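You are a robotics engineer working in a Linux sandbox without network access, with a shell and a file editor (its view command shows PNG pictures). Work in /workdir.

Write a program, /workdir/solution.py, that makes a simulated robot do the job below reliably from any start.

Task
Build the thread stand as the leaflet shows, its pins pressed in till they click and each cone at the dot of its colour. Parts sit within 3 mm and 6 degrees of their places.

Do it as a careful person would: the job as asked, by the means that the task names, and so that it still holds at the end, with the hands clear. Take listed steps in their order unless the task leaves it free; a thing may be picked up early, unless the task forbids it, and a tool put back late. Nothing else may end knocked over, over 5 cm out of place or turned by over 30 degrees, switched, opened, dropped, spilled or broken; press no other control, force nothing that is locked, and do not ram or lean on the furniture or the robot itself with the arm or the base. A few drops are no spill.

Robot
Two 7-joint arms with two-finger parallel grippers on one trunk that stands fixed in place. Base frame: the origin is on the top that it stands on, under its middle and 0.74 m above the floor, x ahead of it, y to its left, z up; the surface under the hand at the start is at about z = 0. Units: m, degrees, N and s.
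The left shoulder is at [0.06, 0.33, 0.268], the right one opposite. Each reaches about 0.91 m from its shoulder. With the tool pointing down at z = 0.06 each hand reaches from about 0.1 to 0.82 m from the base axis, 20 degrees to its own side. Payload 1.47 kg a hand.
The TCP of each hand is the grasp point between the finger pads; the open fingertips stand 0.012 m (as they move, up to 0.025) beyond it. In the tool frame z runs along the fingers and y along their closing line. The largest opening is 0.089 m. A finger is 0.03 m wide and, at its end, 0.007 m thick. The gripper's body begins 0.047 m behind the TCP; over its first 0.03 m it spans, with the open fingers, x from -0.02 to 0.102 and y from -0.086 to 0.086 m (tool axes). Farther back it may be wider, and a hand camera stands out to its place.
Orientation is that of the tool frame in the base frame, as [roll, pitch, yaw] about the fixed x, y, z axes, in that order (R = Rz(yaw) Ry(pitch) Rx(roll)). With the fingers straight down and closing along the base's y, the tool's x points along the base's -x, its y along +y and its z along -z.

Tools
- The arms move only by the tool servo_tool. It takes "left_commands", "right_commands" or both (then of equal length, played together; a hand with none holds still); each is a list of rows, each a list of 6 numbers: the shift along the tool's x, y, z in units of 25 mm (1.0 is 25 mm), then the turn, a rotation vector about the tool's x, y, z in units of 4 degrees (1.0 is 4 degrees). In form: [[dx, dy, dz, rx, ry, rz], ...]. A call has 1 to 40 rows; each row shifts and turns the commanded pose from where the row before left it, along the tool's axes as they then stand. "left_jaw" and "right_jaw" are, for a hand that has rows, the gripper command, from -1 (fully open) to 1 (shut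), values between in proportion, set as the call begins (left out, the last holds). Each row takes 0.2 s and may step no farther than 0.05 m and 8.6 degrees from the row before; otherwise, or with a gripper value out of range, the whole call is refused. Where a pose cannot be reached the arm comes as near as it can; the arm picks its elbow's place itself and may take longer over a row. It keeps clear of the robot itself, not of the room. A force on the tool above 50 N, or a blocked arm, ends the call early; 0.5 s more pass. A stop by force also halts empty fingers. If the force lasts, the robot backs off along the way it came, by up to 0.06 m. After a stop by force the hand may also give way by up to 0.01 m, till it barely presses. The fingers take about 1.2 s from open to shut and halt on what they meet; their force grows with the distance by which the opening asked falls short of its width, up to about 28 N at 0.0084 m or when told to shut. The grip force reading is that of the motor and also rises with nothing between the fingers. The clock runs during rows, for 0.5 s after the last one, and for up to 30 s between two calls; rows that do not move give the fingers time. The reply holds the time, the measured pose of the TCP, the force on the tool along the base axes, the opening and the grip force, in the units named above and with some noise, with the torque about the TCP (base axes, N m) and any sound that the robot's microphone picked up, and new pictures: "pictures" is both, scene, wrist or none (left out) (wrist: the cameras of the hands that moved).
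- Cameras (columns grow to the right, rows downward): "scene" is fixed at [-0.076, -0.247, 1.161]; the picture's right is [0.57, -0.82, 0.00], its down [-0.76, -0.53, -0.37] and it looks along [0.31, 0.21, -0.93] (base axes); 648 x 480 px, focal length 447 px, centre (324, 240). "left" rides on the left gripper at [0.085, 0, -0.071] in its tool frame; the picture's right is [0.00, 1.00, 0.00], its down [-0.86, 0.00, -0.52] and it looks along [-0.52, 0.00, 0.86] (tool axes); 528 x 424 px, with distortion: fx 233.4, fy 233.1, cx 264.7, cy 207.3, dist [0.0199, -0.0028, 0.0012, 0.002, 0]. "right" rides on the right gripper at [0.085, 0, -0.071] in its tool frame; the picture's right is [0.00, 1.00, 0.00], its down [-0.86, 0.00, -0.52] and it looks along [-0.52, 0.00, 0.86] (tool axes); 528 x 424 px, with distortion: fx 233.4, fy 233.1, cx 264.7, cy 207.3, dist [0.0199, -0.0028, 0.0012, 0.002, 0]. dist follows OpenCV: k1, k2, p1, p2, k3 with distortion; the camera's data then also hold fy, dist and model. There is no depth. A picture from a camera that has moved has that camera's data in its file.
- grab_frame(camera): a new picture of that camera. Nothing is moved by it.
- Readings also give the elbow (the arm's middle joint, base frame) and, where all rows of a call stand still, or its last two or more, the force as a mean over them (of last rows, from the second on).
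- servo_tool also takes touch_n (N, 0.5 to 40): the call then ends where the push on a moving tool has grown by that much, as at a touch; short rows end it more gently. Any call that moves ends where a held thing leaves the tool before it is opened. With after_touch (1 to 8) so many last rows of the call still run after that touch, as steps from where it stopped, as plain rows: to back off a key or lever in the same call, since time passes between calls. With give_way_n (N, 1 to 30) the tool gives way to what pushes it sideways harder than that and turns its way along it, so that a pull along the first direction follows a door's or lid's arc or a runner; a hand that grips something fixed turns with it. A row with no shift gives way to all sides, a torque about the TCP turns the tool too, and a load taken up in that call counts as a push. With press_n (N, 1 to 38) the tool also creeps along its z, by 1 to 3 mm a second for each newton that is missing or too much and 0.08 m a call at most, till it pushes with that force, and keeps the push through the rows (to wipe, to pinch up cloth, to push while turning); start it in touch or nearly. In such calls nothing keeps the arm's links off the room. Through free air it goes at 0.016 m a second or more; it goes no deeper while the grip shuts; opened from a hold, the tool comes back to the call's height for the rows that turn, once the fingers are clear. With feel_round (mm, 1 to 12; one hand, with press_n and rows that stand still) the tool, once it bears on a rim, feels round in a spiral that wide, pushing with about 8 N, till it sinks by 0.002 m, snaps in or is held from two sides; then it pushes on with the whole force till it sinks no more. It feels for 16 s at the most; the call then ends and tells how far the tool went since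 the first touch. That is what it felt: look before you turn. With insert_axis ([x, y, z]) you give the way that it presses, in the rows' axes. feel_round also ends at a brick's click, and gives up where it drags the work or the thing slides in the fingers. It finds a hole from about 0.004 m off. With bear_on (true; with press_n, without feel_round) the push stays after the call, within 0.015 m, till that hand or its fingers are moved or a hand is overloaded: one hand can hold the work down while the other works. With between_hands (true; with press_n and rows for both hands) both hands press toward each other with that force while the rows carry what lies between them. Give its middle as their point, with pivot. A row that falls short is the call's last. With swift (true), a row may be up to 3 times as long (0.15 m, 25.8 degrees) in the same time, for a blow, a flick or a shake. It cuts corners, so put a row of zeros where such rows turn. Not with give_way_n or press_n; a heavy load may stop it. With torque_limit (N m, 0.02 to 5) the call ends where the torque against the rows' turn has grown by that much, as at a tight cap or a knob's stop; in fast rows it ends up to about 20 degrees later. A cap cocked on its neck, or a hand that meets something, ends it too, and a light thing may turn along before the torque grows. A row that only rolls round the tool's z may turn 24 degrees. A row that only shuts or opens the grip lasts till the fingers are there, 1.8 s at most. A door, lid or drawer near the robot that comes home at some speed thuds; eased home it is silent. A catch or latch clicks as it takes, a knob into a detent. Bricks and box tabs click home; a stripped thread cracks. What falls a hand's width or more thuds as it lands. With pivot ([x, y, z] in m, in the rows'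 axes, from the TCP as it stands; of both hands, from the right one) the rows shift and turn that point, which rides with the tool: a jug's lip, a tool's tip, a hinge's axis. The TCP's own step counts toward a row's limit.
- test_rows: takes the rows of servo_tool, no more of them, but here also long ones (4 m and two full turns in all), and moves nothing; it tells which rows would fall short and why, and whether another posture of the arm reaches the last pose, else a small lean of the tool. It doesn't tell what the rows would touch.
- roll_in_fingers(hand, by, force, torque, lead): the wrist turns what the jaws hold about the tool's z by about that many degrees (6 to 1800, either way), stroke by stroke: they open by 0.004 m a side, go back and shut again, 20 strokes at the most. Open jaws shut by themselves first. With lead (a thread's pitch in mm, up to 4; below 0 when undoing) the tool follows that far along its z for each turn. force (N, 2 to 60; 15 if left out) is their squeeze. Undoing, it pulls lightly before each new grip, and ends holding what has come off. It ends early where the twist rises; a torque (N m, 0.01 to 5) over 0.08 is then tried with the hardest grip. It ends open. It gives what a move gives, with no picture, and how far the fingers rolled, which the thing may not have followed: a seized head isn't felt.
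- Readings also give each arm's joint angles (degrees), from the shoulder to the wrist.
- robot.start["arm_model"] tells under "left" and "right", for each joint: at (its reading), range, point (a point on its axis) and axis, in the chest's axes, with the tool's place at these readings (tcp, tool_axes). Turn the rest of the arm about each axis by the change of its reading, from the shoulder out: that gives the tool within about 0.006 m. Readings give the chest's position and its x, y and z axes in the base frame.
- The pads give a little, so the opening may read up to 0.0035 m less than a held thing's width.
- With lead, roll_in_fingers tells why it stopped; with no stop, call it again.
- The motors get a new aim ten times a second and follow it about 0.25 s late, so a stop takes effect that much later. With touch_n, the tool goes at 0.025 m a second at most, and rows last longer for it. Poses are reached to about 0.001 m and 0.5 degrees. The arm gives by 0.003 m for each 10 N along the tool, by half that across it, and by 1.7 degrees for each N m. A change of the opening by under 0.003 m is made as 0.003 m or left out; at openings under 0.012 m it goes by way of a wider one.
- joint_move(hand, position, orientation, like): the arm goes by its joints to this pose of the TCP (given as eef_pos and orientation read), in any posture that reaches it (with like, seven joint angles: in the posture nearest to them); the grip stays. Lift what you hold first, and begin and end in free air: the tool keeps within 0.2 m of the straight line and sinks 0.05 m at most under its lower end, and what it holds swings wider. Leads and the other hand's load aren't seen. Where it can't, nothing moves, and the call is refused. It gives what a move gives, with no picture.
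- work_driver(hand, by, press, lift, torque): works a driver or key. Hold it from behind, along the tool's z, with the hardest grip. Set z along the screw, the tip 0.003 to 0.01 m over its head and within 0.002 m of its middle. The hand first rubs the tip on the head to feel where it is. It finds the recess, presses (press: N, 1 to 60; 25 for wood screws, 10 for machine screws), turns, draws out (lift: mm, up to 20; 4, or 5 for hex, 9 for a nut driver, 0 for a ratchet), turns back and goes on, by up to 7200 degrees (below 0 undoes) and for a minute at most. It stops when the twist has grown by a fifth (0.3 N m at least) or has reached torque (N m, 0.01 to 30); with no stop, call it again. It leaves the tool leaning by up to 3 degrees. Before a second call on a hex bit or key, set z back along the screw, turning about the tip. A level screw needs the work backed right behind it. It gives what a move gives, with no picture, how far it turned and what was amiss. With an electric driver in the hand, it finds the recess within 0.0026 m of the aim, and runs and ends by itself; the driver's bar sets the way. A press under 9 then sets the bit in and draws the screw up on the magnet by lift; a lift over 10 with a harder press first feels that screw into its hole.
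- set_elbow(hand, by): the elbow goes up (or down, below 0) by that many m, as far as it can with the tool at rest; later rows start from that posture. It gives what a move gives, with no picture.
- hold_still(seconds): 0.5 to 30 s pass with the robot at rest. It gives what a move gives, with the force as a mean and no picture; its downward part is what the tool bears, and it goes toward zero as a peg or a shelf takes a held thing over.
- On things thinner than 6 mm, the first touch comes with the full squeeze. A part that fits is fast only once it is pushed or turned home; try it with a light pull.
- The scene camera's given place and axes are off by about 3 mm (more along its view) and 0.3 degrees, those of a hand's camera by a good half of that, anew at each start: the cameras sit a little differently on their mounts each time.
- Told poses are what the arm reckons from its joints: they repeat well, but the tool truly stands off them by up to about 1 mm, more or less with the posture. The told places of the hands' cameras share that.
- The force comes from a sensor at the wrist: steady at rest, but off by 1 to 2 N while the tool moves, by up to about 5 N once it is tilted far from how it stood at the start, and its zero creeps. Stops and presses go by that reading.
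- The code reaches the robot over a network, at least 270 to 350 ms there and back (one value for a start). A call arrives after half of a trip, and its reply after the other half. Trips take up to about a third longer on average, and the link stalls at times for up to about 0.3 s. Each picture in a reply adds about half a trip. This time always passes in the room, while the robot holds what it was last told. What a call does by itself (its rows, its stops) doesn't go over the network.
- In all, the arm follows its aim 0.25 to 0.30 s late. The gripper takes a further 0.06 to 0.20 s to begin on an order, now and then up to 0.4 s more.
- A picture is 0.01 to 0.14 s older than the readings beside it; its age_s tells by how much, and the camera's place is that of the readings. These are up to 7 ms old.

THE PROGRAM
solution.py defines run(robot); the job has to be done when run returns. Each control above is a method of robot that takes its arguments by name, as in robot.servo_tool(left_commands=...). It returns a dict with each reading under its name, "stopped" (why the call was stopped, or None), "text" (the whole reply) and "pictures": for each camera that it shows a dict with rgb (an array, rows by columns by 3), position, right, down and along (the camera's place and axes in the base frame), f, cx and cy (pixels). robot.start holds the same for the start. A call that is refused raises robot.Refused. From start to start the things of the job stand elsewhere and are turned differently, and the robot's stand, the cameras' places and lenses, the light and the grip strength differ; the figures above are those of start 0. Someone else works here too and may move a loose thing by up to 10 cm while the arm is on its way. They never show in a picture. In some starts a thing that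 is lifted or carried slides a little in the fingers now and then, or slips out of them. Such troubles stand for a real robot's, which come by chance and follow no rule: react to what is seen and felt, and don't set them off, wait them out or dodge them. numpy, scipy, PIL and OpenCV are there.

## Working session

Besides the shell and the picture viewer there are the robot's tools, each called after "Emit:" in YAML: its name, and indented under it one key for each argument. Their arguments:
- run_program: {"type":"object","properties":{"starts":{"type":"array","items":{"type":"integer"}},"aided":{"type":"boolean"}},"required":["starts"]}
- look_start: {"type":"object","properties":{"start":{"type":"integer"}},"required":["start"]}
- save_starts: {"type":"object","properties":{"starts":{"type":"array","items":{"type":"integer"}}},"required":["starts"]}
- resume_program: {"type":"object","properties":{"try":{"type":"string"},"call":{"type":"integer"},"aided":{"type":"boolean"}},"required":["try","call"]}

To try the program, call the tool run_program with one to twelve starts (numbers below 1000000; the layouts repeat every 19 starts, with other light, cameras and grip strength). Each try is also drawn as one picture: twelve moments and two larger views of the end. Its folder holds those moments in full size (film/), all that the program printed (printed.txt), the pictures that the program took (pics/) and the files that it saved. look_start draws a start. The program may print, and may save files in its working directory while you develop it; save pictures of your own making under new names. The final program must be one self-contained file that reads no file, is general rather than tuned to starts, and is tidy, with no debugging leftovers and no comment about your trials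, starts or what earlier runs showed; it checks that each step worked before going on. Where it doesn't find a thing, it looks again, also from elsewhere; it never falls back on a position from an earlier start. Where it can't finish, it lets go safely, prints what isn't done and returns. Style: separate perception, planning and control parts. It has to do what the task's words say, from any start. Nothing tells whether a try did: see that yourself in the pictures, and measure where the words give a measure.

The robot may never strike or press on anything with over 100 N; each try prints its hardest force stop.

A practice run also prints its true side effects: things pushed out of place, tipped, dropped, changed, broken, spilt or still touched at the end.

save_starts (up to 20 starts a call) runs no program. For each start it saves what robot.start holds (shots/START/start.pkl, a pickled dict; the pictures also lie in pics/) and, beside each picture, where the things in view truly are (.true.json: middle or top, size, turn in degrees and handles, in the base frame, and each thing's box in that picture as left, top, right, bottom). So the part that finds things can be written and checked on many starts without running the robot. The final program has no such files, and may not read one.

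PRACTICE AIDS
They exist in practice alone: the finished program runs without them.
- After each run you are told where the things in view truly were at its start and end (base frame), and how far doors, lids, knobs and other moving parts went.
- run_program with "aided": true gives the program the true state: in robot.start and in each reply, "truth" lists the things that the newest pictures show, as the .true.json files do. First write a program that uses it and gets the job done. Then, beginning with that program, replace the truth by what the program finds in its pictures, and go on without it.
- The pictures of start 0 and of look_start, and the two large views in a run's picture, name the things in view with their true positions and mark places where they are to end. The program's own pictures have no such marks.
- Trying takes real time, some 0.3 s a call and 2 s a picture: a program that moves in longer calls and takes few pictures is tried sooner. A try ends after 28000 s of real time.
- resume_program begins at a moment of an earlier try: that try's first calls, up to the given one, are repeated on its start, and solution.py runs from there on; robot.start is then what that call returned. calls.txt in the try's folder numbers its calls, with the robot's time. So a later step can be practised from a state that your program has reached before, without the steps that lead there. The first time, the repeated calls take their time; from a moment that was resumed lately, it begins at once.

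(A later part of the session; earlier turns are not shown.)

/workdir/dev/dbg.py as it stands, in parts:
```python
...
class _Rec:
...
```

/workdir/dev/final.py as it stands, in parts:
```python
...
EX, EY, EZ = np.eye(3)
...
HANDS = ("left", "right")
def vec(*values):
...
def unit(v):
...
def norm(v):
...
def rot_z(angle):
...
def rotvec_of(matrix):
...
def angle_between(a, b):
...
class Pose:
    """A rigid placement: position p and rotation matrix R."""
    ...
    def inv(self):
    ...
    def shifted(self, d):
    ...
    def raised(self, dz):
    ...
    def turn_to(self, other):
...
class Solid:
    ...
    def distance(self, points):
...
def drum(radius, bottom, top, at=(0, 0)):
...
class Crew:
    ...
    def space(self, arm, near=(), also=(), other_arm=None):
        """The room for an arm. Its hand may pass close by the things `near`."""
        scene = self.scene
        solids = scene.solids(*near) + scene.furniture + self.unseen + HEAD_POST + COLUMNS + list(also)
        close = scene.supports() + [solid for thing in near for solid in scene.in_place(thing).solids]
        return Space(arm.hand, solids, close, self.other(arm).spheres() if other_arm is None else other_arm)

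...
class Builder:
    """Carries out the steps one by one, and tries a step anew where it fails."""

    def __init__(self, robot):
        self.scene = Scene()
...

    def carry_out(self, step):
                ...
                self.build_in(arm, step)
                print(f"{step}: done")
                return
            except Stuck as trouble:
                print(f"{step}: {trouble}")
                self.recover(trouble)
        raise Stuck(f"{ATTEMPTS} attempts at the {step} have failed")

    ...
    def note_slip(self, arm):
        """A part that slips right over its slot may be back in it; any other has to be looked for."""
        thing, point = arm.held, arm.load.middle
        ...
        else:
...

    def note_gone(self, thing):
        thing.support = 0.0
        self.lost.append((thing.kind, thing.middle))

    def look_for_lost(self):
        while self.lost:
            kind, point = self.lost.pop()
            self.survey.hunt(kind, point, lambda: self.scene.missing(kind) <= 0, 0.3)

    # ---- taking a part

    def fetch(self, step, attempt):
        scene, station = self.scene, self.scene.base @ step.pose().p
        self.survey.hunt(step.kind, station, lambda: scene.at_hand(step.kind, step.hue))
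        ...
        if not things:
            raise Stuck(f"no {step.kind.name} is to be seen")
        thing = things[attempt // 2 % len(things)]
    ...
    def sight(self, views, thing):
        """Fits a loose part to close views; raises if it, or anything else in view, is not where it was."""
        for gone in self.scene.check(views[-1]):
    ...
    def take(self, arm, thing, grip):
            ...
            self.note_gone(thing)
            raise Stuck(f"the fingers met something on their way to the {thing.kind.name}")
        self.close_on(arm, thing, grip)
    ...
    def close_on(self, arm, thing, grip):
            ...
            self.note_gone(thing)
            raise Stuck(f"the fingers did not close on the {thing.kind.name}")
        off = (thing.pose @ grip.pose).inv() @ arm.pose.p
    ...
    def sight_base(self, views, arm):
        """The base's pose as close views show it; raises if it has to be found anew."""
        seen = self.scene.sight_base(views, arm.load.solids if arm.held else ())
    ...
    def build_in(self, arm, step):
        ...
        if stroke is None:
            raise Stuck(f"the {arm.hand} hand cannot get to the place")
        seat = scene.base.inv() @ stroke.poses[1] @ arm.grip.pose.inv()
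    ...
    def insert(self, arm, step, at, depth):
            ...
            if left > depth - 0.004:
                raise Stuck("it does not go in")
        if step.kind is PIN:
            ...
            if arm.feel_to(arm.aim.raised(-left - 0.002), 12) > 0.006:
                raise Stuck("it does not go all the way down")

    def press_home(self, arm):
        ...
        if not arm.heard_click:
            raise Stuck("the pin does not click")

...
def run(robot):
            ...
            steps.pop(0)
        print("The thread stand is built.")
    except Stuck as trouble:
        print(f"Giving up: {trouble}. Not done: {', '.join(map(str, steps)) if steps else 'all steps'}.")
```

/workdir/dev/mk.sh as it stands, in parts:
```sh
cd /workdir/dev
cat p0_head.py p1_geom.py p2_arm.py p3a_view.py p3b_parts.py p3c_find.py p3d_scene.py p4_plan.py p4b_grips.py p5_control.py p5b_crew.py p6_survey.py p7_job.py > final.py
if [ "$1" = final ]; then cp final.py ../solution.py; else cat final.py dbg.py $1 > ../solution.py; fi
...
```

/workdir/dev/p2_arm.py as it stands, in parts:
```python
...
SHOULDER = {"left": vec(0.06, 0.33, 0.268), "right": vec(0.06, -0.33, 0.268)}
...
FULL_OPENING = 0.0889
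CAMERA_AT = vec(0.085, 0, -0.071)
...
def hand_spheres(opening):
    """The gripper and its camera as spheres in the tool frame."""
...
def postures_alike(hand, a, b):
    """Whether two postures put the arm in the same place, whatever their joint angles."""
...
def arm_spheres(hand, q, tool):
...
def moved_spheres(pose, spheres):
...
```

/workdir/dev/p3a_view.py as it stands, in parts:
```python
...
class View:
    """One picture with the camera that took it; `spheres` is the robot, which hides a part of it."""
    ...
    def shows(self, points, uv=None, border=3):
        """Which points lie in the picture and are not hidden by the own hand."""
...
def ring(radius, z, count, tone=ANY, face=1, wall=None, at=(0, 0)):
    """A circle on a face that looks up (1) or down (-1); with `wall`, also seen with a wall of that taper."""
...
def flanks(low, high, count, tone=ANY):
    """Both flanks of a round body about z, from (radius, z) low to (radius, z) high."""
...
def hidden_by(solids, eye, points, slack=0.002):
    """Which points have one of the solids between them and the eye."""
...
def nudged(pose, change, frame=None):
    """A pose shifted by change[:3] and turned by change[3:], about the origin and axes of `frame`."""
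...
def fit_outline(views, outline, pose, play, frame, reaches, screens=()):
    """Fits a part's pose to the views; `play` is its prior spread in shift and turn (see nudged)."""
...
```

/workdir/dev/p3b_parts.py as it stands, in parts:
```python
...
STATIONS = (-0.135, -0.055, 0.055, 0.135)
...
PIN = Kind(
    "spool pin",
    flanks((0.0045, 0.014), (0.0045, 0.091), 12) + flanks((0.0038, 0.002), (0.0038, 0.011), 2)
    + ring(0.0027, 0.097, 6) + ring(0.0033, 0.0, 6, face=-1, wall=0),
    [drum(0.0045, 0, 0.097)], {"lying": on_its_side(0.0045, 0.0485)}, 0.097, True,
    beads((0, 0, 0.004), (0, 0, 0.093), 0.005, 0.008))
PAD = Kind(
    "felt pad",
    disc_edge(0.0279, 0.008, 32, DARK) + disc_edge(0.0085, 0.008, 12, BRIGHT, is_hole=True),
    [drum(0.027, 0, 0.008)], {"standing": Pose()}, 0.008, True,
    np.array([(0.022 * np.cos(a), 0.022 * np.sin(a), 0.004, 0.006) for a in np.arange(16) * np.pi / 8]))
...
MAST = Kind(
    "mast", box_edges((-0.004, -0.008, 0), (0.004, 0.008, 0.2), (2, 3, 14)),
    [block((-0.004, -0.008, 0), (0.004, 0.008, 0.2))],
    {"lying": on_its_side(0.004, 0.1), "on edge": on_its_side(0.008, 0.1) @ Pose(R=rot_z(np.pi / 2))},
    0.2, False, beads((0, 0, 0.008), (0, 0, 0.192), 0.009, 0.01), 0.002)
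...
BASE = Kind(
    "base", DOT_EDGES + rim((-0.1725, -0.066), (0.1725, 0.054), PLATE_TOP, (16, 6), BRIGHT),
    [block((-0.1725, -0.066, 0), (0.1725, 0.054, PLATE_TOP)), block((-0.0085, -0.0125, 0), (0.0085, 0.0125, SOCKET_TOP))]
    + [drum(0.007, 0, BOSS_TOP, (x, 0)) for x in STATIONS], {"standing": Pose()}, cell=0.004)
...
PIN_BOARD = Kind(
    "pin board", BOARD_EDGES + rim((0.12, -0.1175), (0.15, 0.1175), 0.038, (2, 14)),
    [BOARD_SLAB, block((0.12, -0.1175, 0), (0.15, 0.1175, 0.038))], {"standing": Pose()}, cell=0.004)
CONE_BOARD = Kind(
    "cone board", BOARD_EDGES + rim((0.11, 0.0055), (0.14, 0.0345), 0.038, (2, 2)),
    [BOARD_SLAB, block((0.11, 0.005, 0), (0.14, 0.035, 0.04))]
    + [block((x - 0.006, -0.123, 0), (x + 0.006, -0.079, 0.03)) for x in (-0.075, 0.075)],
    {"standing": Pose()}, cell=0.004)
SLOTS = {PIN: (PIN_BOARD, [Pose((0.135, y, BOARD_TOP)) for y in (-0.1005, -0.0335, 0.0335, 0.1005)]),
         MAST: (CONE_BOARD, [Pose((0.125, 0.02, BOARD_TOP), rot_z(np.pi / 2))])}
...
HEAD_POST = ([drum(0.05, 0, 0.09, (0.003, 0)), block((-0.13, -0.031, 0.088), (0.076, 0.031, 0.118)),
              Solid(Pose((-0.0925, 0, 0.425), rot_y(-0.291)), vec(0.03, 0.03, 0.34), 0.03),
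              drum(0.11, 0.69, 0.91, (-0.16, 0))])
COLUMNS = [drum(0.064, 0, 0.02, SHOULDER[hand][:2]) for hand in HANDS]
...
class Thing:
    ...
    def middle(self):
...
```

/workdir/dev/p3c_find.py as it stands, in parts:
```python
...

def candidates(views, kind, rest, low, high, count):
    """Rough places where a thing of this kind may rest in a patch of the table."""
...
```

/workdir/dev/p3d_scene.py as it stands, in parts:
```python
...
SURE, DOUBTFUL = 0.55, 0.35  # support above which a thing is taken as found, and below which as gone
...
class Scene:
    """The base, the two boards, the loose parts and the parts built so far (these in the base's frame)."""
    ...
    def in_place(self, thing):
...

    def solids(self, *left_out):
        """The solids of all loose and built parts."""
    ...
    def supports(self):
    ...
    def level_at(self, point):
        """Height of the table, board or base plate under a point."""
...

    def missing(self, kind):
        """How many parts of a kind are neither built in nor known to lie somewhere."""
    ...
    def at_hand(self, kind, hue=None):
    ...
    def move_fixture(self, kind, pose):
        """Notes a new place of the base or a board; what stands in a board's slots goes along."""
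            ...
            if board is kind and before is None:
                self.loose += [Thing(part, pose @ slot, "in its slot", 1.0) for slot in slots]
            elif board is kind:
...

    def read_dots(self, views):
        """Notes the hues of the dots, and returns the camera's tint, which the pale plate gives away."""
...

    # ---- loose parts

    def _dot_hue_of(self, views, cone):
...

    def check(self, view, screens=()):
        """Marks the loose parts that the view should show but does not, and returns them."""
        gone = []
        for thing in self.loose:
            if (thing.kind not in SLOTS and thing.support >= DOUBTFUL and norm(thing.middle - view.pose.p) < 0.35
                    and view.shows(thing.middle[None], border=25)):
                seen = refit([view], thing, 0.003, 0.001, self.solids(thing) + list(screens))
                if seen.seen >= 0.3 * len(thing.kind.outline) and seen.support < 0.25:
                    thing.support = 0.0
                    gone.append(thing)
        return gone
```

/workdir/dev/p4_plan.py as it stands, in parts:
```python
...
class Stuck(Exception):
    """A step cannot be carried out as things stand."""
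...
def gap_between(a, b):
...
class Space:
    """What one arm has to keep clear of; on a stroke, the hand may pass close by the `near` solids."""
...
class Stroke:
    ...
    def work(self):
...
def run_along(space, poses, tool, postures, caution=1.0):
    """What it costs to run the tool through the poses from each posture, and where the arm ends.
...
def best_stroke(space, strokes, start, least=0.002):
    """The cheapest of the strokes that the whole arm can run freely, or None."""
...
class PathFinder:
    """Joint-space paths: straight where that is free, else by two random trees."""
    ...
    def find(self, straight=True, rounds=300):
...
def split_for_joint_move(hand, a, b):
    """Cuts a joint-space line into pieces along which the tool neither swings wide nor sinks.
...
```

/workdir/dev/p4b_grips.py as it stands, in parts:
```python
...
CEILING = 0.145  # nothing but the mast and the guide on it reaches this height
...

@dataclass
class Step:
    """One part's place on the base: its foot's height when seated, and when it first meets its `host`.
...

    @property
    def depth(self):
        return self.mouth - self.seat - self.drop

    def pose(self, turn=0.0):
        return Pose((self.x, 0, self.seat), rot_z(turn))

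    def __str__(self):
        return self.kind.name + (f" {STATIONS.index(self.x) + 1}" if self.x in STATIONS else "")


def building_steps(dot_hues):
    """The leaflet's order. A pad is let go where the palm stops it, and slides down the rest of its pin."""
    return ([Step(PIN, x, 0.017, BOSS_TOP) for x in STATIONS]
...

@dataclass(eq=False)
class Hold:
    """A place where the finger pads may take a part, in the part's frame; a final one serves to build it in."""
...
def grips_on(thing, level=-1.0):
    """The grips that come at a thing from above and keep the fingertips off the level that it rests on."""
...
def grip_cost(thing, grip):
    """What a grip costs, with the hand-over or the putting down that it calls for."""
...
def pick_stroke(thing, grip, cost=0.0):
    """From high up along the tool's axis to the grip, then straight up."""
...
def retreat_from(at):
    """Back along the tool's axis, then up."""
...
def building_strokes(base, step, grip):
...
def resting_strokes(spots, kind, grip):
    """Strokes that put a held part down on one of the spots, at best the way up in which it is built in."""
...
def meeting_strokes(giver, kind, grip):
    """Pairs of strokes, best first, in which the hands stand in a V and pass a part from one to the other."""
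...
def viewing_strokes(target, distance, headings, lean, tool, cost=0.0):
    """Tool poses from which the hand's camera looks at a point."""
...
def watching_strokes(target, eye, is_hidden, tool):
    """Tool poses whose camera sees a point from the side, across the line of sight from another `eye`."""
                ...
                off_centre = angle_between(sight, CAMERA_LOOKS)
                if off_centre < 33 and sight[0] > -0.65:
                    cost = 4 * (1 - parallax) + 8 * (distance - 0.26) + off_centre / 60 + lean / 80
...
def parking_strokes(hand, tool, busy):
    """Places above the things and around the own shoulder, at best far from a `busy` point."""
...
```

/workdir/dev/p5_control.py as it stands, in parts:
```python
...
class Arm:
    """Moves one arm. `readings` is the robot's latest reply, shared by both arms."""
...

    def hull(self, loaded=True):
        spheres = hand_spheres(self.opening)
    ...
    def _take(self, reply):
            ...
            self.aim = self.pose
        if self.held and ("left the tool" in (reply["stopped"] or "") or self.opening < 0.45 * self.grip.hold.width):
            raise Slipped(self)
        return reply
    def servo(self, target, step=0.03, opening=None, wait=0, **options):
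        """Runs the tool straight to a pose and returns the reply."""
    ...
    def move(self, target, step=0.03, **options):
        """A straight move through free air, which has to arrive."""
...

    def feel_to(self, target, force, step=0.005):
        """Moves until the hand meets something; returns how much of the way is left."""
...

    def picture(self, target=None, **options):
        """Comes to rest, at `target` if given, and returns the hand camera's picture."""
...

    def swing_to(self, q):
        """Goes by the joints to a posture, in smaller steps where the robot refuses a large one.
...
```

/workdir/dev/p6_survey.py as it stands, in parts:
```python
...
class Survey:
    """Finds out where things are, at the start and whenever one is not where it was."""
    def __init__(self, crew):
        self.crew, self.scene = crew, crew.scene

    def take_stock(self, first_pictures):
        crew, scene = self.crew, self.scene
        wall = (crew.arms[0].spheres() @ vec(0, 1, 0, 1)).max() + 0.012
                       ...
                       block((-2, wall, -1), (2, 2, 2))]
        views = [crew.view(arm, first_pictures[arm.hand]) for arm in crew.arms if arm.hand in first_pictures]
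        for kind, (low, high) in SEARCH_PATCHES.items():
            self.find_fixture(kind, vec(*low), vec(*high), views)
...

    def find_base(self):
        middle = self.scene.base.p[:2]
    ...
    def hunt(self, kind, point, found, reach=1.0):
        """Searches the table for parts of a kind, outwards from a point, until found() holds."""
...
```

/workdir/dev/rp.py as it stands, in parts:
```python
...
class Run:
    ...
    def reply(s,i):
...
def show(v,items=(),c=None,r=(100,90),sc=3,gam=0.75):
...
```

```bash
cd /workdir/dev; sed -i 's/sight\[0\] > -0.65/sight[0] > -0.55/' p4b_grips.py; python3 - <<'E'
from ed import *
sub('p5_control.py','''    @property
    def load(self):''','''    def grips(self, width):
        """Whether the fingers press on something of about that width."""
        return self.opening > 0.45 * width and self.readings[f"{self.hand}_grip_force"] > 0.8

    @property
    def load(self):''',
'''        if self.held and ("left the tool" in (reply["stopped"] or "") or self.opening < 0.45 * self.grip.hold.width):
''','''        if self.held and not self.grips(self.grip.hold.width):
''')
cut('p5_control.py','    def feel_to(','    def picture(','''    def feel_to(self, target, force, step=0.005, **options):
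        """Moves until the hand meets something; returns how much of the way is left."""
        way = unit(target.p - self.aim.p)
        self.servo(target, step, touch_n=force, **options)
        return float((target.p - self.pose.p) @ way)

    def feel_round(self, reach, force):
        """Feels for a hole below the held part and pushes the part into it; tells whether it was found."""
        down = (self.pose.R.T @ -EZ).tolist()
        stopped = self.servo(self.aim, wait=2, press_n=force, feel_round=reach, insert_axis=down)["stopped"]
        self.aim = self.pose
        return self.heard_click or "sank" in (stopped or "")

    def close(self, kind, width):
        """Shuts the fingers on a part, but only lightly on felt; tells whether they hold it."""
        for _ in range(2):
            if not self.servo(self.aim, opening=width - 0.006 if kind is PAD else 0.0, wait=2)["stopped"]:
                break
        return self.grips(width) and 0.75 * width - 0.002 < self.opening < width + 0.008

    def release(self):
        opening = self.grip.opening
        self.held = self.grip = None
        self.servo(self.aim, opening=opening, wait=1)

''')
E
cat > p5b_crew.py <<'E'
# =====================================================================================
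# Control: both arms in the scene
# =====================================================================================

ALL_HEADINGS = range(0, 360, 30)
NO_SPHERES = np.zeros((0, 4))
ELBOW_ROOM = 0.04  # between the two arms


class Crew:
    """Takes the arms to where they are needed, clear of the scene and of each other."""

    def __init__(self, robot, scene):
        readings = dict(robot.start)
        self.arms = [Arm(robot, hand, readings) for hand in HANDS]
        self.scene = scene
        self.unseen = []
        self.tried = []
        self.random = np.random.default_rng(0)

    def other(self, arm):
        return self.arms[arm is self.arms[0]]

    def nearest_first(self, point):
        return sorted(self.arms, key=lambda arm: norm(point[:2] - SHOULDER[arm.hand][:2]))

    def space(self, arm, spheres, near=()):
        """The room for an arm beside some spheres. Its hand may pass close by the things `near`."""
        scene, shoulder = self.scene, drum(0.085, 0, 0.34, SHOULDER[self.other(arm).hand][:2])
        solids = scene.solids(*near) + scene.furniture + self.unseen + HEAD_POST + COLUMNS + [shoulder]
        close = scene.supports() + [solid for thing in near for solid in scene.in_place(thing).solids]
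        return Space(arm.hand, solids, close, spheres)

    def plan(self, arm, strokes, near=(), beside=NO_SPHERES, least=0.002):
        """The best of the strokes, or None. Those like one that has just been tried count as worse."""
        def wariness(pose):
            return 1.5 * sum(hand == arm.hand and norm(pose.p - before.p) < 0.03 and pose.turn_to(before) < 35
                             for hand, before in self.tried)

        strokes = [replace(stroke, cost=stroke.cost + wariness(stroke.work)) for stroke in strokes]
        return best_stroke(self.space(arm, beside, near), strokes, arm.q, least)

    def travel(self, arm, posture):
        for attempt in range(5):
            if postures_alike(arm.hand, arm.q, posture):
                return
            space = self.space(arm, self.other(arm).spheres())
            path = PathFinder(space, arm.hull(), arm.q, posture, self.random).find(attempt < 2)
            if path and all(arm.swing_to(q) for a, b in zip(path, path[1:])
                            for q in split_for_joint_move(arm.hand, a, b)):
                return
            if not path and attempt:
                break
        raise Stuck(f"the {arm.hand} arm finds no way")

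    def begin(self, arm, stroke, near=()):
        """Takes the arm to the beginning of a stroke, and makes sure that it can run it from there."""
        self.tried.append((arm.hand, stroke.work))
        self.make_room(arm, stroke)
        self.travel(arm, stroke.postures[0])
        space = self.space(arm, self.other(arm).spheres(), near)
        if np.isinf(run_along(space, stroke.poses, stroke.tool, arm.q[None], caution=0.0)[0][0]):
            raise Stuck(f"the {arm.hand} arm has come to a posture that does not serve")

    def make_room(self, arm, stroke):
        """Takes the other arm, if it is free, out of this one's way to a stroke, or else at least off the stroke."""
        other = self.other(arm)
        for count in () if other.held else (6, 1):
            postures = [*np.linspace(stroke.postures[0], arm.q, count, endpoint=False), stroke.postures[1]]
            zone = np.vstack([arm_spheres(arm.hand, q, arm.hull())[::2] for q in postures])
            if gap_between(other.spheres(), zone) > ELBOW_ROOM:
                return
            if self.park(other, stroke.work.p, zone + vec(0, 0, 0, ELBOW_ROOM)):
                return

    def park(self, arm, busy, zone=NO_SPHERES):
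        beside = np.vstack([zone, self.other(arm).spheres()])
        stroke = self.plan(arm, parking_strokes(arm.hand, arm.hull(), busy), beside=beside, least=0.02)
        return stroke is not None and self.manages(arm, stroke)

    def manages(self, arm, stroke):
        """Takes a free arm to the beginning of a stroke if there is a way."""
        try:
            self.travel(arm, stroke.postures[0])
        except Stuck:
            self.tried.append((arm.hand, stroke.work))
            return False
        return True

    def rise(self):
        """Lifts any hand that is down among the things straight up."""
        for arm in self.arms:
            lowest = (moved_spheres(arm.pose, arm.hull()) @ vec(0, 0, 1, -1)).min()
            if lowest < CEILING - 0.02:
                arm.feel_to(arm.aim.raised(CEILING - lowest), 30)

    # ---- looking

    def view(self, arm):
        """The hand camera's latest picture."""
        spheres = np.vstack([each.spheres(loaded=False) for each in self.arms])
        return View(arm.readings["pictures"][arm.hand], spheres, arm.mount, arm.tint)

    def look(self, arm, target=None, **options):
        """Comes to rest, at `target` if given, and takes a picture."""
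        arm.move(target or arm.aim, wait=1, pictures="wrist", **options)
        return self.view(arm)

    def look_at(self, arm, point, distance, headings=ALL_HEADINGS, leans=(28, 10)):
        """A view of a point from above by a free hand, or None if it cannot get to one."""
        strokes = [stroke for k, lean in enumerate(leans) for stroke in
                   viewing_strokes(point, distance, headings, lean, hand_spheres(FULL_OPENING), 1.5 * k)]
        other = self.other(arm)
        stroke = self.plan(arm, strokes, beside=other.spheres() if other.held else NO_SPHERES, least=0.012)
        if stroke is None:
            return None
        self.make_room(arm, stroke)
        return self.look(arm, opening=FULL_OPENING) if self.manages(arm, stroke) else None

    def views_of(self, point, offsets, distance=0.34):
        """Views of places around a point, by the nearer free hand or else by the other."""
        for arm in self.nearest_first(point):
            views = [] if arm.held else [self.look_at(arm, vec(point[0] + dx, point[1] + dy, 0), distance)
                                         for dx, dy in offsets]
            if any(views):
                return [view for view in views if view]
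        return []

    def post_watcher(self, arm, point, stroke, screens):
        """Sets the other hand to watch a point at which this one runs a stroke; None if it cannot."""
        watcher, hull = self.other(arm), arm.spheres(loaded=False)
        busy = np.vstack([arm.spheres()] + [arm_spheres(arm.hand, q, stroke.tool) for q in stroke.postures]
                         + [moved_spheres(pose, stroke.tool) for pose in stroke.poses])
        targets = point + np.outer([0, 0.015, 0.03], EZ)

        def is_hidden(eye):
            return hidden_by(screens, eye, targets).any() or behind_spheres(hull, eye, targets).any()

        strokes = watching_strokes(point, arm.pose @ CAMERA_AT, is_hidden, watcher.hull())
        for _ in range(2):
            post = self.plan(watcher, strokes, beside=busy + vec(0, 0, 0, 0.012), least=0.015)
            if post and self.manages(watcher, post):
                return watcher
        return None
E
python3 - <<'E'
from ed import *
cut('p5_control.py','    def picture(','    def swing_to(','')
sub('p3a_view.py','''@dataclass
class Matches:''','''def behind_spheres(spheres, eye, points):
    """Which points have one of the spheres between them and the eye."""
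    sight, centres = (eye - points)[:, None], spheres[:, :3] - points[:, None]
    share = np.clip((centres * sight).sum(-1) / (sight ** 2).sum(-1), 0, 1)
    return (np.linalg.norm(centres - share[..., None] * sight, axis=-1) < spheres[:, 3]).any(1)


@dataclass
class Matches:''')
sub('p3b_parts.py','''    flanks((0.0045, 0.014), (0.0045, 0.091), 12) + flanks((0.0038, 0.002), (0.0038, 0.011), 2)
    + ring(0.0027, 0.097, 6) + ring(0.0033, 0.0, 6, face=-1, wall=0),''',
'''    flanks((0.0045, 0.014), (0.0045, 0.093), 12) + flanks((0.0038, 0.002), (0.0038, 0.011), 3)
    + ring(0.0027, 0.097, 6) + ring(0.0033, 0.0, 10, face=-1, wall=0),''')
sub('p3c_find.py','''def candidates(views''','''def refit_widely(views, thing, frame, play, starts, screens=()):
    """Fits a thing that may have slid or tipped, from several `starts` (changes about `frame`).

    The first start is the likeliest; another has to fit clearly better."""
    fits = [fit_outline(views, thing.kind.outline, nudged(thing.pose, start, frame), play, frame, (5, 3, 2, 1.5), screens)
            for start in starts]
    best = max(fits, key=lambda fit: fit.support + 0.05 * (fit is fits[0]))
    return replace(thing, pose=best.pose, support=best.support, seen=best.seen)


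def refit_held(views, thing, frame, screens=()):
    """Fits a held part, which can only slide and turn between the pads; `frame` has the tool's axes there."""
    lengthwise = frame.R.T @ thing.pose.axis
    starts = [vec(*(slide * lengthwise), 0, turn, 0) for slide in (0, -0.009, 0.009) for turn in (0, -0.16, 0.16)]
    return refit_widely(views, thing, frame, vec(0.003, 0.0012, 0.004, 0.015, 0.06, 0.015), starts, screens)


def candidates(views''')
sub('p3d_scene.py','''    def read_dots(''','''    def anchor(self, view, base, screens=()):
        """Shifts a view's camera so that it sees the base at a given pose; tells whether the base was clear in it."""
        seen = self.sight_base([view], screens)
        view.pose = base @ seen.pose.inv() @ view.pose
        return seen.seen >= 40 and seen.support >= SURE

    def read_dots(''',
'''    def solids(self, *left_out):''','''    def at_station(self, x):
        return [thing for thing in self.built if abs(thing.pose.p[0] - x) < 0.02]

    def solids(self, *left_out):''',
'''    def missing(self, kind):''','''    def open_spots(self, kind, near, count=3):
        """Level places, nearest to a point first, with room for a part and for a hand around it."""
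        grid = np.array([(x, y, 0.03) for x in np.arange(0.18, 0.5, 0.03) for y in np.arange(-0.6, 0.6, 0.03)])
        size = max(kind.height / 2, kind.radius)
        boards = [self.fixtures[board].solids[0] for board in (PIN_BOARD, CONE_BOARD)]
        solids = self.solids() + self.furniture + COLUMNS + HEAD_POST + self.supports()[1:]
        room = np.min([solid.distance(grid) for solid in solids if solid.pose.p[2] + solid.half[2] > 0.012], 0) - size
        edge = np.min([np.abs(replace(board, half=board.half + EZ).distance(grid)) for board in boards], 0) - size
        costs = np.linalg.norm((grid - near)[:, :2], axis=1) + 10 * np.maximum(0.07 - room, 0) + 50 * np.maximum(-edge, 0)
        spots = []
        for spot in grid[np.argsort(costs)]:
            if len(spots) < count and all(norm((spot - other)[:2]) > 0.08 for other in spots):
                spots.append(vec(*spot[:2], self.level_at(spot)))
        return spots

    def missing(self, kind):''')
sub('p6_survey.py','''    def take_stock(self, first_pictures):''','''    def take_stock(self):''',
'''        views = [crew.view(arm, first_pictures[arm.hand]) for arm in crew.arms if arm.hand in first_pictures]
''','''        views = [crew.view(arm) for arm in crew.arms if arm.hand in arm.readings["pictures"]]
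''')
E
cat > p7_job.py <<'E'
# =====================================================================================
# The job: taking parts and changing the grip on them
# =====================================================================================

TOUCH = 5  # N


class Handler:
    """Gets a part into a hand, in a grip with which it can be built in."""

    def __init__(self, crew, survey):
        self.crew, self.survey, self.scene = crew, survey, crew.scene

    def fetch(self, step):
        """Returns the arm that holds a part for the step."""
        for _ in range(6):
            arm = next((arm for arm in self.crew.arms if arm.held), None)
            if arm is None:
                self.pick_up(step)
            elif arm.grip.is_final:
                return arm
            elif not self.hand_over(arm):
                self.put_down(arm)
        raise Stuck(f"no grip on the {step.kind.name} serves")

    def pick_up(self, step):
        scene, crew = self.scene, self.crew
        station = scene.base @ step.pose().p
        self.survey.look_for_lost()
        self.survey.hunt(step.kind, station, lambda: scene.at_hand(step.kind, step.hue))
        things = scene.at_hand(step.kind, step.hue)
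        if not things:
            raise Stuck(f"no {step.kind.name} is to be seen")
        for thing in sorted(things, key=lambda thing: norm(thing.middle - station) + (thing.rest == "lying")):
            plans = []
            for final in (True, False):
                strokes = [pick_stroke(thing, grip, grip_cost(thing, grip))
                           for grip in grips_on(thing, scene.level_at(thing.middle)) if grip.is_final == final]
                for arm in crew.nearest_first(thing.middle):
                    plans += [(stroke, arm) for stroke in [crew.plan(arm, strokes, [thing])] if stroke]
                    if any(stroke.cost < 4 for stroke, _ in plans):
                        break
                if any(stroke.cost < 8 for stroke, _ in plans):
                    break
            if plans:
                stroke, arm = min(plans, key=lambda plan: plan[0].cost)
                crew.begin(arm, stroke, [thing])
                return self.take(arm, thing, stroke.grip)
        raise Stuck(f"neither hand can get at a {step.kind.name}")

    def sight(self, views, thing):
        """Fits a loose part to close views; raises if it, or anything else in view, is not where it was."""
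        for gone in self.scene.check(views[-1], thing):
            self.survey.note_gone(gone)
        shift = 0.001 if thing.rest == "in its slot" else 0.004
        seen = refit(views, thing, shift, screens=self.scene.solids(thing))
        if seen.support >= DOUBTFUL:
            thing.pose = seen.pose
        elif seen.seen >= 0.2 * len(thing.kind.outline):
            self.survey.note_gone(thing)
        if self.survey.lost:
            raise Stuck(f"a {self.survey.lost[0][0].name} is not where it was")

    def take(self, arm, thing, grip):
        """From the beginning of a picking stroke: closes in on the part by sight, grips it, and lifts it."""
        crew = self.crew
        views = [crew.look(arm, opening=grip.opening)]
        self.sight(views, thing)
        at = thing.pose @ grip.pose
        views.append(crew.look(arm, at.shifted(-0.055 * at.axis), step=0.02))
        self.sight(views, thing)
        _, at, lifted = pick_stroke(thing, grip).poses
        try:
            if arm.feel_to(at, TOUCH, wait=1, pictures="wrist") > 0.003:
                raise Stuck(f"the fingers met something on their way to the {thing.kind.name}")
            seen = refit([crew.view(arm)], thing, 0.002, screens=self.scene.solids(thing))
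            if seen.support < 0.25 and seen.seen >= 12 or norm(seen.middle - thing.middle) > 0.005:
                raise Stuck(f"the {thing.kind.name} is not between the fingers")
            self.close_on(arm, thing, grip)
        except Stuck:
            arm.servo(arm.aim, opening=grip.opening, wait=1)
            arm.feel_to(arm.aim.shifted(-0.06 * arm.aim.axis), 20)
            raise
        self.scene.loose.remove(thing)
        arm.move(lifted, step=0.02)

    def close_on(self, arm, thing, grip):
        if not arm.close(thing.kind, grip.hold.width):
            raise Stuck(f"the fingers did not close on the {thing.kind.name}")
        off = (thing.pose @ grip.pose).inv() @ arm.pose.p
        arm.held, arm.grip = thing, replace(grip, pose=grip.pose @ Pose(off * vec(1, 0, 1)))

    def hand_over(self, giver):
        """Passes the held part to the other hand; False if there is no way to do so."""
        crew, taker = self.crew, self.crew.other(giver)
        plans = []
        for give, take in itertools.islice(meeting_strokes(giver.hand, giver.held.kind, giver.grip), 54):
            give = crew.plan(giver, [replace(give, tool=giver.hull())], least=0.02)
            if give:
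                load = replace(giver.held, pose=give.work @ giver.grip.pose.inv())
                beside = arm_spheres(giver.hand, give.postures[1], hand_spheres(giver.opening))
                take = crew.plan(taker, [take], [load], beside)
                plans += [(give, take)] if take else []
            if len(plans) > 5:
                break
        if not plans:
            return False
        give, take = min(plans, key=lambda plan: plan[0].cost + plan[1].cost)
        crew.begin(giver, give)
        crew.begin(taker, take)
        self.take_from(giver, taker, take.grip)
        giver.release()
        giver.move(giver.aim.shifted(-0.08 * giver.aim.axis), step=0.015)
        return True

    def take_from(self, giver, taker, grip):
        crew = self.crew
        views = [crew.look(giver), crew.look(taker, opening=grip.opening)]
        thing = refit_held(views, giver.load, giver.grip_frame)
        thing = thing if thing.support >= DOUBTFUL else giver.load
        at = thing.pose @ grip.pose
        try:
            taker.move(at.shifted(-0.09 * at.axis))
            if taker.feel_to(at, TOUCH) > 0.003:
                raise Stuck(f"the fingers met something on their way to the {thing.kind.name}")
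            self.close_on(taker, thing, grip)
        except Stuck:
            taker.servo(taker.aim, opening=grip.opening, wait=1)
            taker.move(at.shifted(-0.11 * at.axis), step=0.015)
            raise

    def put_down(self, arm):
        """Lays the held part in an open place."""
        crew, kind = self.crew, arm.held.kind
        spots = self.scene.open_spots(kind, SHOULDER[arm.hand] * vec(0, 0.7, 0) + 0.34 * EX)
        stroke = crew.plan(arm, resting_strokes(spots, kind, arm.grip), least=0.001)
        if stroke is None:
            raise Stuck(f"there is no place to put the {kind.name} down")
        crew.begin(arm, stroke)
        arm.move(stroke.work.raised(0.025), step=0.015)
        arm.feel_to(stroke.work.raised(-0.005), 3, 0.003)
        thing = arm.load
        thing.rest = max(kind.rests, key=lambda name: rest_match(kind, name, thing.pose))
        arm.release()
        self.scene.loose.append(thing)
        for pose in retreat_from(arm.aim):
            arm.move(pose, step=0.015)


# =====================================================================================
# The job: building
# =====================================================================================

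ATTEMPTS = 10
HOVER = 0.018  # between a held part and its host while the two are sighted
PIN_PUSHES = (14, 26, 38)  # N, one after the other until the pin clicks
PECKS = [vec(0, 0, 0)] + [rot_z(k * 2.4) @ EX * 0.0011 * np.sqrt(k + 1) for k in range(1, 9)]


class Builder:
    """Carries out the steps one by one, and tries a step anew where it fails."""

    def __init__(self, robot):
        self.scene = Scene()
        self.crew = Crew(robot, self.scene)
        self.survey = Survey(self.crew)
        self.handler = Handler(self.crew, self.survey)

    def carry_out(self, step):
        self.crew.tried = []
        for _ in range(ATTEMPTS):
            try:
                self.build_in(self.handler.fetch(step), step)
                print(f"{step}: done")
                return
            except Stuck as trouble:
                print(f"{step}: {trouble}")
                self.recover(trouble)
        raise Stuck(f"{ATTEMPTS} attempts at the {step} have failed")

    def recover(self, trouble):
        for _ in range(3):
            try:
                if isinstance(trouble, Slipped):
                    self.note_slip(trouble.arm)
                return self.crew.rise()
            except Stuck as further:
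                trouble = further

    def note_slip(self, arm):
        """A part that slips right over its slot may be back in it; any other has to be looked for."""
        thing, point = arm.held, arm.load.middle
        arm.release()
        if thing.rest == "in its slot" and norm((point - thing.middle)[:2]) < 0.01:
            self.scene.loose.append(thing)
        else:
            self.survey.lost.append((thing.kind, point))

    def sight_base(self, views, screens):
        """The base's pose as close views show it; raises if it has to be found anew."""
        seen = self.scene.sight_base(views, screens)
        if seen.seen < 30:
            return self.scene.base
        if seen.support < DOUBTFUL:
            self.survey.lost.append((BASE, self.scene.base.p))
            raise Stuck("the base is not where it was")
        self.scene.move_fixture(BASE, seen.pose)
        return seen.pose

    def build_in(self, arm, step):
        crew, scene = self.crew, self.scene
        self.survey.look_for_lost()
        near = scene.at_station(step.x)
        stroke = crew.plan(arm, building_strokes(scene.base, step, arm.grip), near)
        if stroke is None:
            self.handler.put_down(arm)
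            raise Stuck(f"the {arm.hand} hand cannot get to the place")
        seat = scene.base.inv() @ stroke.work @ arm.grip.pose.inv()
        crew.begin(arm, stroke, near)
        base = self.sight_base([crew.look(arm)], arm.load.solids)
        arm.move((base @ seat @ arm.grip.pose).raised(step.depth + HOVER), step=0.015, touch_n=TOUCH)
        watcher = crew.post_watcher(arm, base @ vec(step.x, 0, step.mouth), stroke, scene.solids(*near))
        at, offset = self.align(arm, watcher, step, seat)
        if step.kind is PIN:
            self.press_in(arm, step, at)
        else:
            self.slip_on(arm, step, at, offset)
        thing = replace(arm.held, pose=seat.raised(-step.drop), rest="standing")
        arm.release()
        views = [crew.look(arm, pose, step=0.015) for pose in retreat_from(arm.aim)]
        self.verify(thing, views, watcher)

    def align(self, arm, watcher, step, seat):
        """Sights the held part and its host from two sides and brings the one over the other.

        Returns the tool's pose with the part at its seat, and how far the host's top stands aside of that."""
        crew, scene = self.crew, self.scene
        host = next((thing for thing in scene.at_station(step.x) if thing.kind is step.host), None)
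        for _ in range(3):
            views = [crew.look(arm)]
            base = self.sight_base(views, arm.load.solids)
            if watcher:
                view = crew.look(watcher)
                views += [view] if scene.anchor(view, base, arm.load.solids) else []
            offset = vec(0, 0, 0)
            if len(views) > 1:
                arm.correct_grip(refit_held(views, arm.load, arm.grip_frame, scene.solids(host)))
                if host:
                    offset = scene.sight_top(views, host, base, arm.load.solids)
            if not arm.grip.is_final:
                raise Stuck("it has slid too far in the fingers")
            at = base @ seat @ arm.grip.pose
            hover, before = at.raised(step.depth + HOVER).shifted(offset), arm.pose
            if norm(hover.p - before.p) < 0.003 and hover.turn_to(before) < 2:
                break
            arm.move(hover, step=0.01)
        return at, offset

    def slip_on(self, arm, step, at, offset):
        """Lowers the held part onto its host, trying places close by where it does not drop in."""
        for peck in PECKS:
            mouth = at.raised(step.depth).shifted(offset + peck)
            arm.move(mouth.raised(0.004))
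            if arm.feel_to(mouth.raised(-0.007), TOUCH, 0.002) < 0.002:
                break
            arm.move(arm.aim.raised(0.006))
        else:
            raise Stuck("it does not go in")
        seated = at.shifted(peck / 2)
        if arm.feel_to(seated.raised(-0.002), TOUCH) > 0.005 and arm.feel_to(seated.raised(-0.002), 12) > 0.006:
            raise Stuck("it does not go all the way down")

    def press_in(self, arm, step, at):
        """Feels the pin into its hole and pushes until it clicks, if need be with the palm."""
        arm.heard_click = False
        arm.move(at.raised(step.depth + 0.004))
        left = arm.feel_to(at.raised(-0.002), TOUCH, 0.003) - 0.002
        if not arm.heard_click and not 0 < left < step.depth + 0.003:
            raise Stuck("the pin has missed its hole")
        if left > step.depth - 0.0055 and not arm.feel_round(4, 10):
            raise Stuck("the pin does not go in")
        lowest = at.raised(0.061 - at.p[2] if arm.grip.lean < 10 else -0.012)
        for force in PIN_PUSHES:
            if not arm.heard_click and norm((arm.pose.p - at.p)[:2]) < 0.005:
                arm.feel_to(arm.aim.raised(lowest.p[2] - arm.aim.p[2]), force, 0.003)
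        if not arm.heard_click:
            raise Stuck("the pin does not click")

    def verify(self, thing, views, watcher):
        scene = self.scene
        screens = thing.placed(scene.base).solids
        base = scene.sight_base(views, screens)
        base = base.pose if base.support >= DOUBTFUL else scene.base
        if watcher:
            view = self.crew.look(watcher)
            views += [view] if scene.anchor(view, base, screens) else []
        seen = scene.sight_built(views, thing, base)
        scene.built.append(thing)


def run(robot):
    builder = Builder(robot)
    steps = None
    try:
        builder.survey.take_stock()
        steps = building_steps(builder.scene.dot_hues)
        while steps:
            builder.carry_out(steps[0])
            steps.pop(0)
        print("The thread stand is built.")
    except Stuck as trouble:
        print(f"Giving up: {trouble}. Not done: {', '.join(map(str, steps)) if steps else 'all steps'}.")
E
python3 - <<'E'
from ed import *
sub('p5_control.py','''    def hull(self, loaded=True):''','''    @property
    def grip_frame(self):
        """The tool's axes at the place where the part is held."""
        return Pose(self.load.pose @ vec(*self.grip.hold.point), self.pose.R)

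    def correct_grip(self, seen):
        """Takes note of how the held part has been seen to sit in the fingers."""
        if seen.support >= 0.45:
            self.grip = replace(self.grip, pose=seen.pose.inv() @ self.pose)

    def hull(self, loaded=True):''')
sub('p3d_scene.py','''    # ---- loose parts
''','''    # ---- built parts

    def sight_top(self, views, host, base, screens):
        """Notes how a built pin or mast leans, and returns how far its top stands aside."""
        thing, sway = host.placed(base), 0.02 if host.kind is MAST else 0.008
        fit = fit_outline(views, thing.kind.outline, thing.pose, vec(0.0003, 0.0003, 0.0005, sway, sway, 0),
                          thing.pose, (4, 2, 1.5), self.solids(host) + screens)
        if fit.support >= SURE and fit.seen >= 10:
            host.pose = base.inv() @ fit.pose
        top, station = host.pose @ vec(0, 0, host.kind.height), min((0.0,) + STATIONS, key=lambda x: abs(x - host.pose.p[0]))
        return base.R @ vec(top[0] - station, top[1], 0)

    def sight_built(self, views, thing, base):
        """A part that has just been let go, as the views show it: in its seat, or stuck above it."""
        placed, tilt = thing.placed(base), 0.03
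        starts = [vec(0, 0, rise, 0, 0, 0) for rise in (0, 0.006, 0.012, -0.006)]
        seen = refit_widely(views, placed, Pose(placed.middle), vec(0.002, 0.002, 0.003, tilt, tilt, 0.02), starts,
                            self.solids(*self.at_station(thing.pose.p[0])))
        return seen.placed(base.inv())

    # ---- loose parts
''','''    def check(self, view, screens=()):
        """Marks the loose parts that the view should show but does not, and returns them."""''','''    def check(self, view, but):
        """The loose parts, but for one, that the view should show and does not."""''',
'''            if (thing.kind not in SLOTS and thing.support >= DOUBTFUL and norm(thing.middle - view.pose.p) < 0.35
                    and view.shows(thing.middle[None], border=25)):
                seen = refit([view], thing, 0.003, 0.001, self.solids(thing) + list(screens))''',
'''            if (thing is not but and thing.kind not in SLOTS and thing.support >= DOUBTFUL
                    and norm(thing.middle - view.pose.p) < 0.35 and view.shows(thing.middle[None], border=25)):
                seen = refit([view], thing, 0.003, 0.001, self.solids(thing))''',
'''                    thing.support = 0.0
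                    gone.append(thing)''','''                    gone.append(thing)''')
sub('p3b_parts.py','''@dataclass(eq=False)
class Thing:''','''def rest_match(kind, rest, pose):
    """How nearly a pose has the same side up as a rest: 1 if just so."""
    up, wanted = pose.R[2], kind.rests[rest].R[2]
    if kind.is_round:
        return up[2] * wanted[2] + norm(up[:2]) * norm(wanted[:2])
    return up[2] * wanted[2] + np.abs(up[:2]) @ np.abs(wanted[:2])


@dataclass(eq=False)
class Thing:''')
sub('p6_survey.py','''        self.crew, self.scene = crew, crew.scene

''','''        self.crew, self.scene = crew, crew.scene
        self.lost = []

''','''    def find_base(self):''','''    def note_gone(self, thing):
        thing.support = 0.0
        self.lost.append((thing.kind, thing.middle))

    def look_for_lost(self):
        while self.lost:
            kind, point = self.lost.pop()
            if kind is BASE:
                self.find_base()
            else:
                self.hunt(kind, point, lambda: self.scene.missing(kind) <= 0, 0.3)

    def find_base(self):''')
sub('p4b_grips.py','''    """The leaflet's order.''','''    """The leaflet's order.''')
sub('p5b_crew.py','close = scene.supports() + [solid for thing in near for solid in scene.in_place(thing).solids]','close = scene.supports() + [solid for thing in near for solid in scene.in_place(thing).solids]')
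E
cat > trace.py <<'E'
np.set_printoptions(suppress=True,linewidth=160,precision=1)
def _wrap(owner,name,show):
    f=getattr(owner,name) if not isinstance(owner,dict) else owner[name]
    def g(*a,**k):
        r=f(*a,**k)
        try:
            m=show(r,*a,**k)
            if m: print('   .',_now(),name,m)
        except Exception as e: print('   . show',name,repr(e))
        return r
    if isinstance(owner,dict): owner[name]=g
    else: setattr(owner,name,g)
_R=[None]
_init=_Rec.__init__
def _i(s,r): _init(s,r); _R[0]=s
_Rec.__init__=_i
def _now(): return f'#{len(_R[0].log)-1}'
def _true(name,p,r=0.04):
    T=[e[2] for e in _R[0].log if isinstance(e[2],dict)][-1].get('truth') or []; T=T.get('things',T) if isinstance(T,dict) else T
    T=[t for t in T if t['name'].endswith(name) and norm(p-t['centre'])<r]
    return min(T,key=lambda t:norm(p-t['centre'])) if T else None
def _tt(t):
    T=_true(t.kind.name,t.middle); return f" TRUE{(T['centre']-t.middle)*1e3} t{T['tilt']}" if T else ''
def _t(t): return f'{t.kind.name}/{t.rest[:2]} {t.middle*1e3} s{t.support:.2f}/{t.seen}'
_wrap(globals(),'fit_mount',lambda r,v,*a: f'{len(v)} views {r[0].p*1e3} {rotvec_of(r[0].R)*1e3} s{r[1].support:.2f} base {r[1].pose.p*1e3}')
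_wrap(Scene,'spot',lambda r,s,v,kind,*a: '; '.join(_t(t) for t in s.loose if t.kind is kind))
_wrap(Scene,'spot_fixture',lambda r,s,v,kind,*a: f'{kind.name} {r and s.fixtures[kind].pose.p*1e3}')
_wrap(Scene,'sight_base',lambda r,s,*a: f'{(s.base.inv()@r.pose.p)*1e3} s{r.support:.2f}/{r.seen}')
_wrap(Scene,'sight_top',lambda r,s,*a: f'{r*1e3}')
_wrap(Scene,'sight_built',lambda r,s,v,t,b: f'{t.kind.name} {len(v)}v d{(r.middle-t.middle)*1e3} tilt {angle_between(r.pose.axis,EZ):.1f} s{r.support:.2f}/{r.seen}'+_tt(t.placed(b)))
_wrap(Arm,'feel_to',lambda r,a,t,f,*x,**k: f'{f}N left {r*1e3:.1f} z {a.pose.p[2]:.4f} F{a.readings[a.hand+"_force"]} w{a.opening}'+' click'*a.heard_click)
_wrap(Arm,'feel_round',lambda r,a,*x: ' | '.join(l[:70] for l in a.readings['text'].splitlines() if 'since' in l or l.startswith(('stopped','heard'))))
_wrap(Handler,'close_on',lambda r,b,a,t,g: f'{a.hand} w{a.opening} g{a.readings[a.hand+"_grip_force"]} lean {g.lean:.0f} hold {g.hold.point}')
_wrap(Handler,'hand_over',lambda r,b,a: f'{a.hand} {r}')
_wrap(Handler,'put_down',lambda r,b,a: _t(b.scene.loose[-1]))
_wrap(Crew,'post_watcher',lambda r,c,a,p,*x: f'{(r.pose@CAMERA_AT-p)*1e3 if r else None}')
_wrap(Crew,'begin',lambda r,c,a,s,*x: f'{a.hand} cost {s.cost:.1f} q{np.degrees(a.q).round()}')
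def _held(r,v,t,fr,*a):
    d=fr.inv()@r.pose@t.pose.inv()@fr
    return f'{t.kind.name} d{d.p*1e3} r{np.degrees(rotvec_of(d.R))} foot{(r.pose.p-t.pose.p)*1e3} s{r.support:.2f}/{r.seen}'+_tt(r)
_wrap(globals(),'refit_held',_held)
_refit=refit
def refit(views,thing,*a,**k):
    import sys
    r=_refit(views,thing,*a,**k); n=sys._getframe(1).f_code.co_name
    if n in ('sight','take','adjust_board','inspect'): print('   .',_now(),n,_t(r),'d',(r.middle-thing.middle)*1e3)
    return r
E
sh mk.sh trace.py
```

```text
(no output)
```

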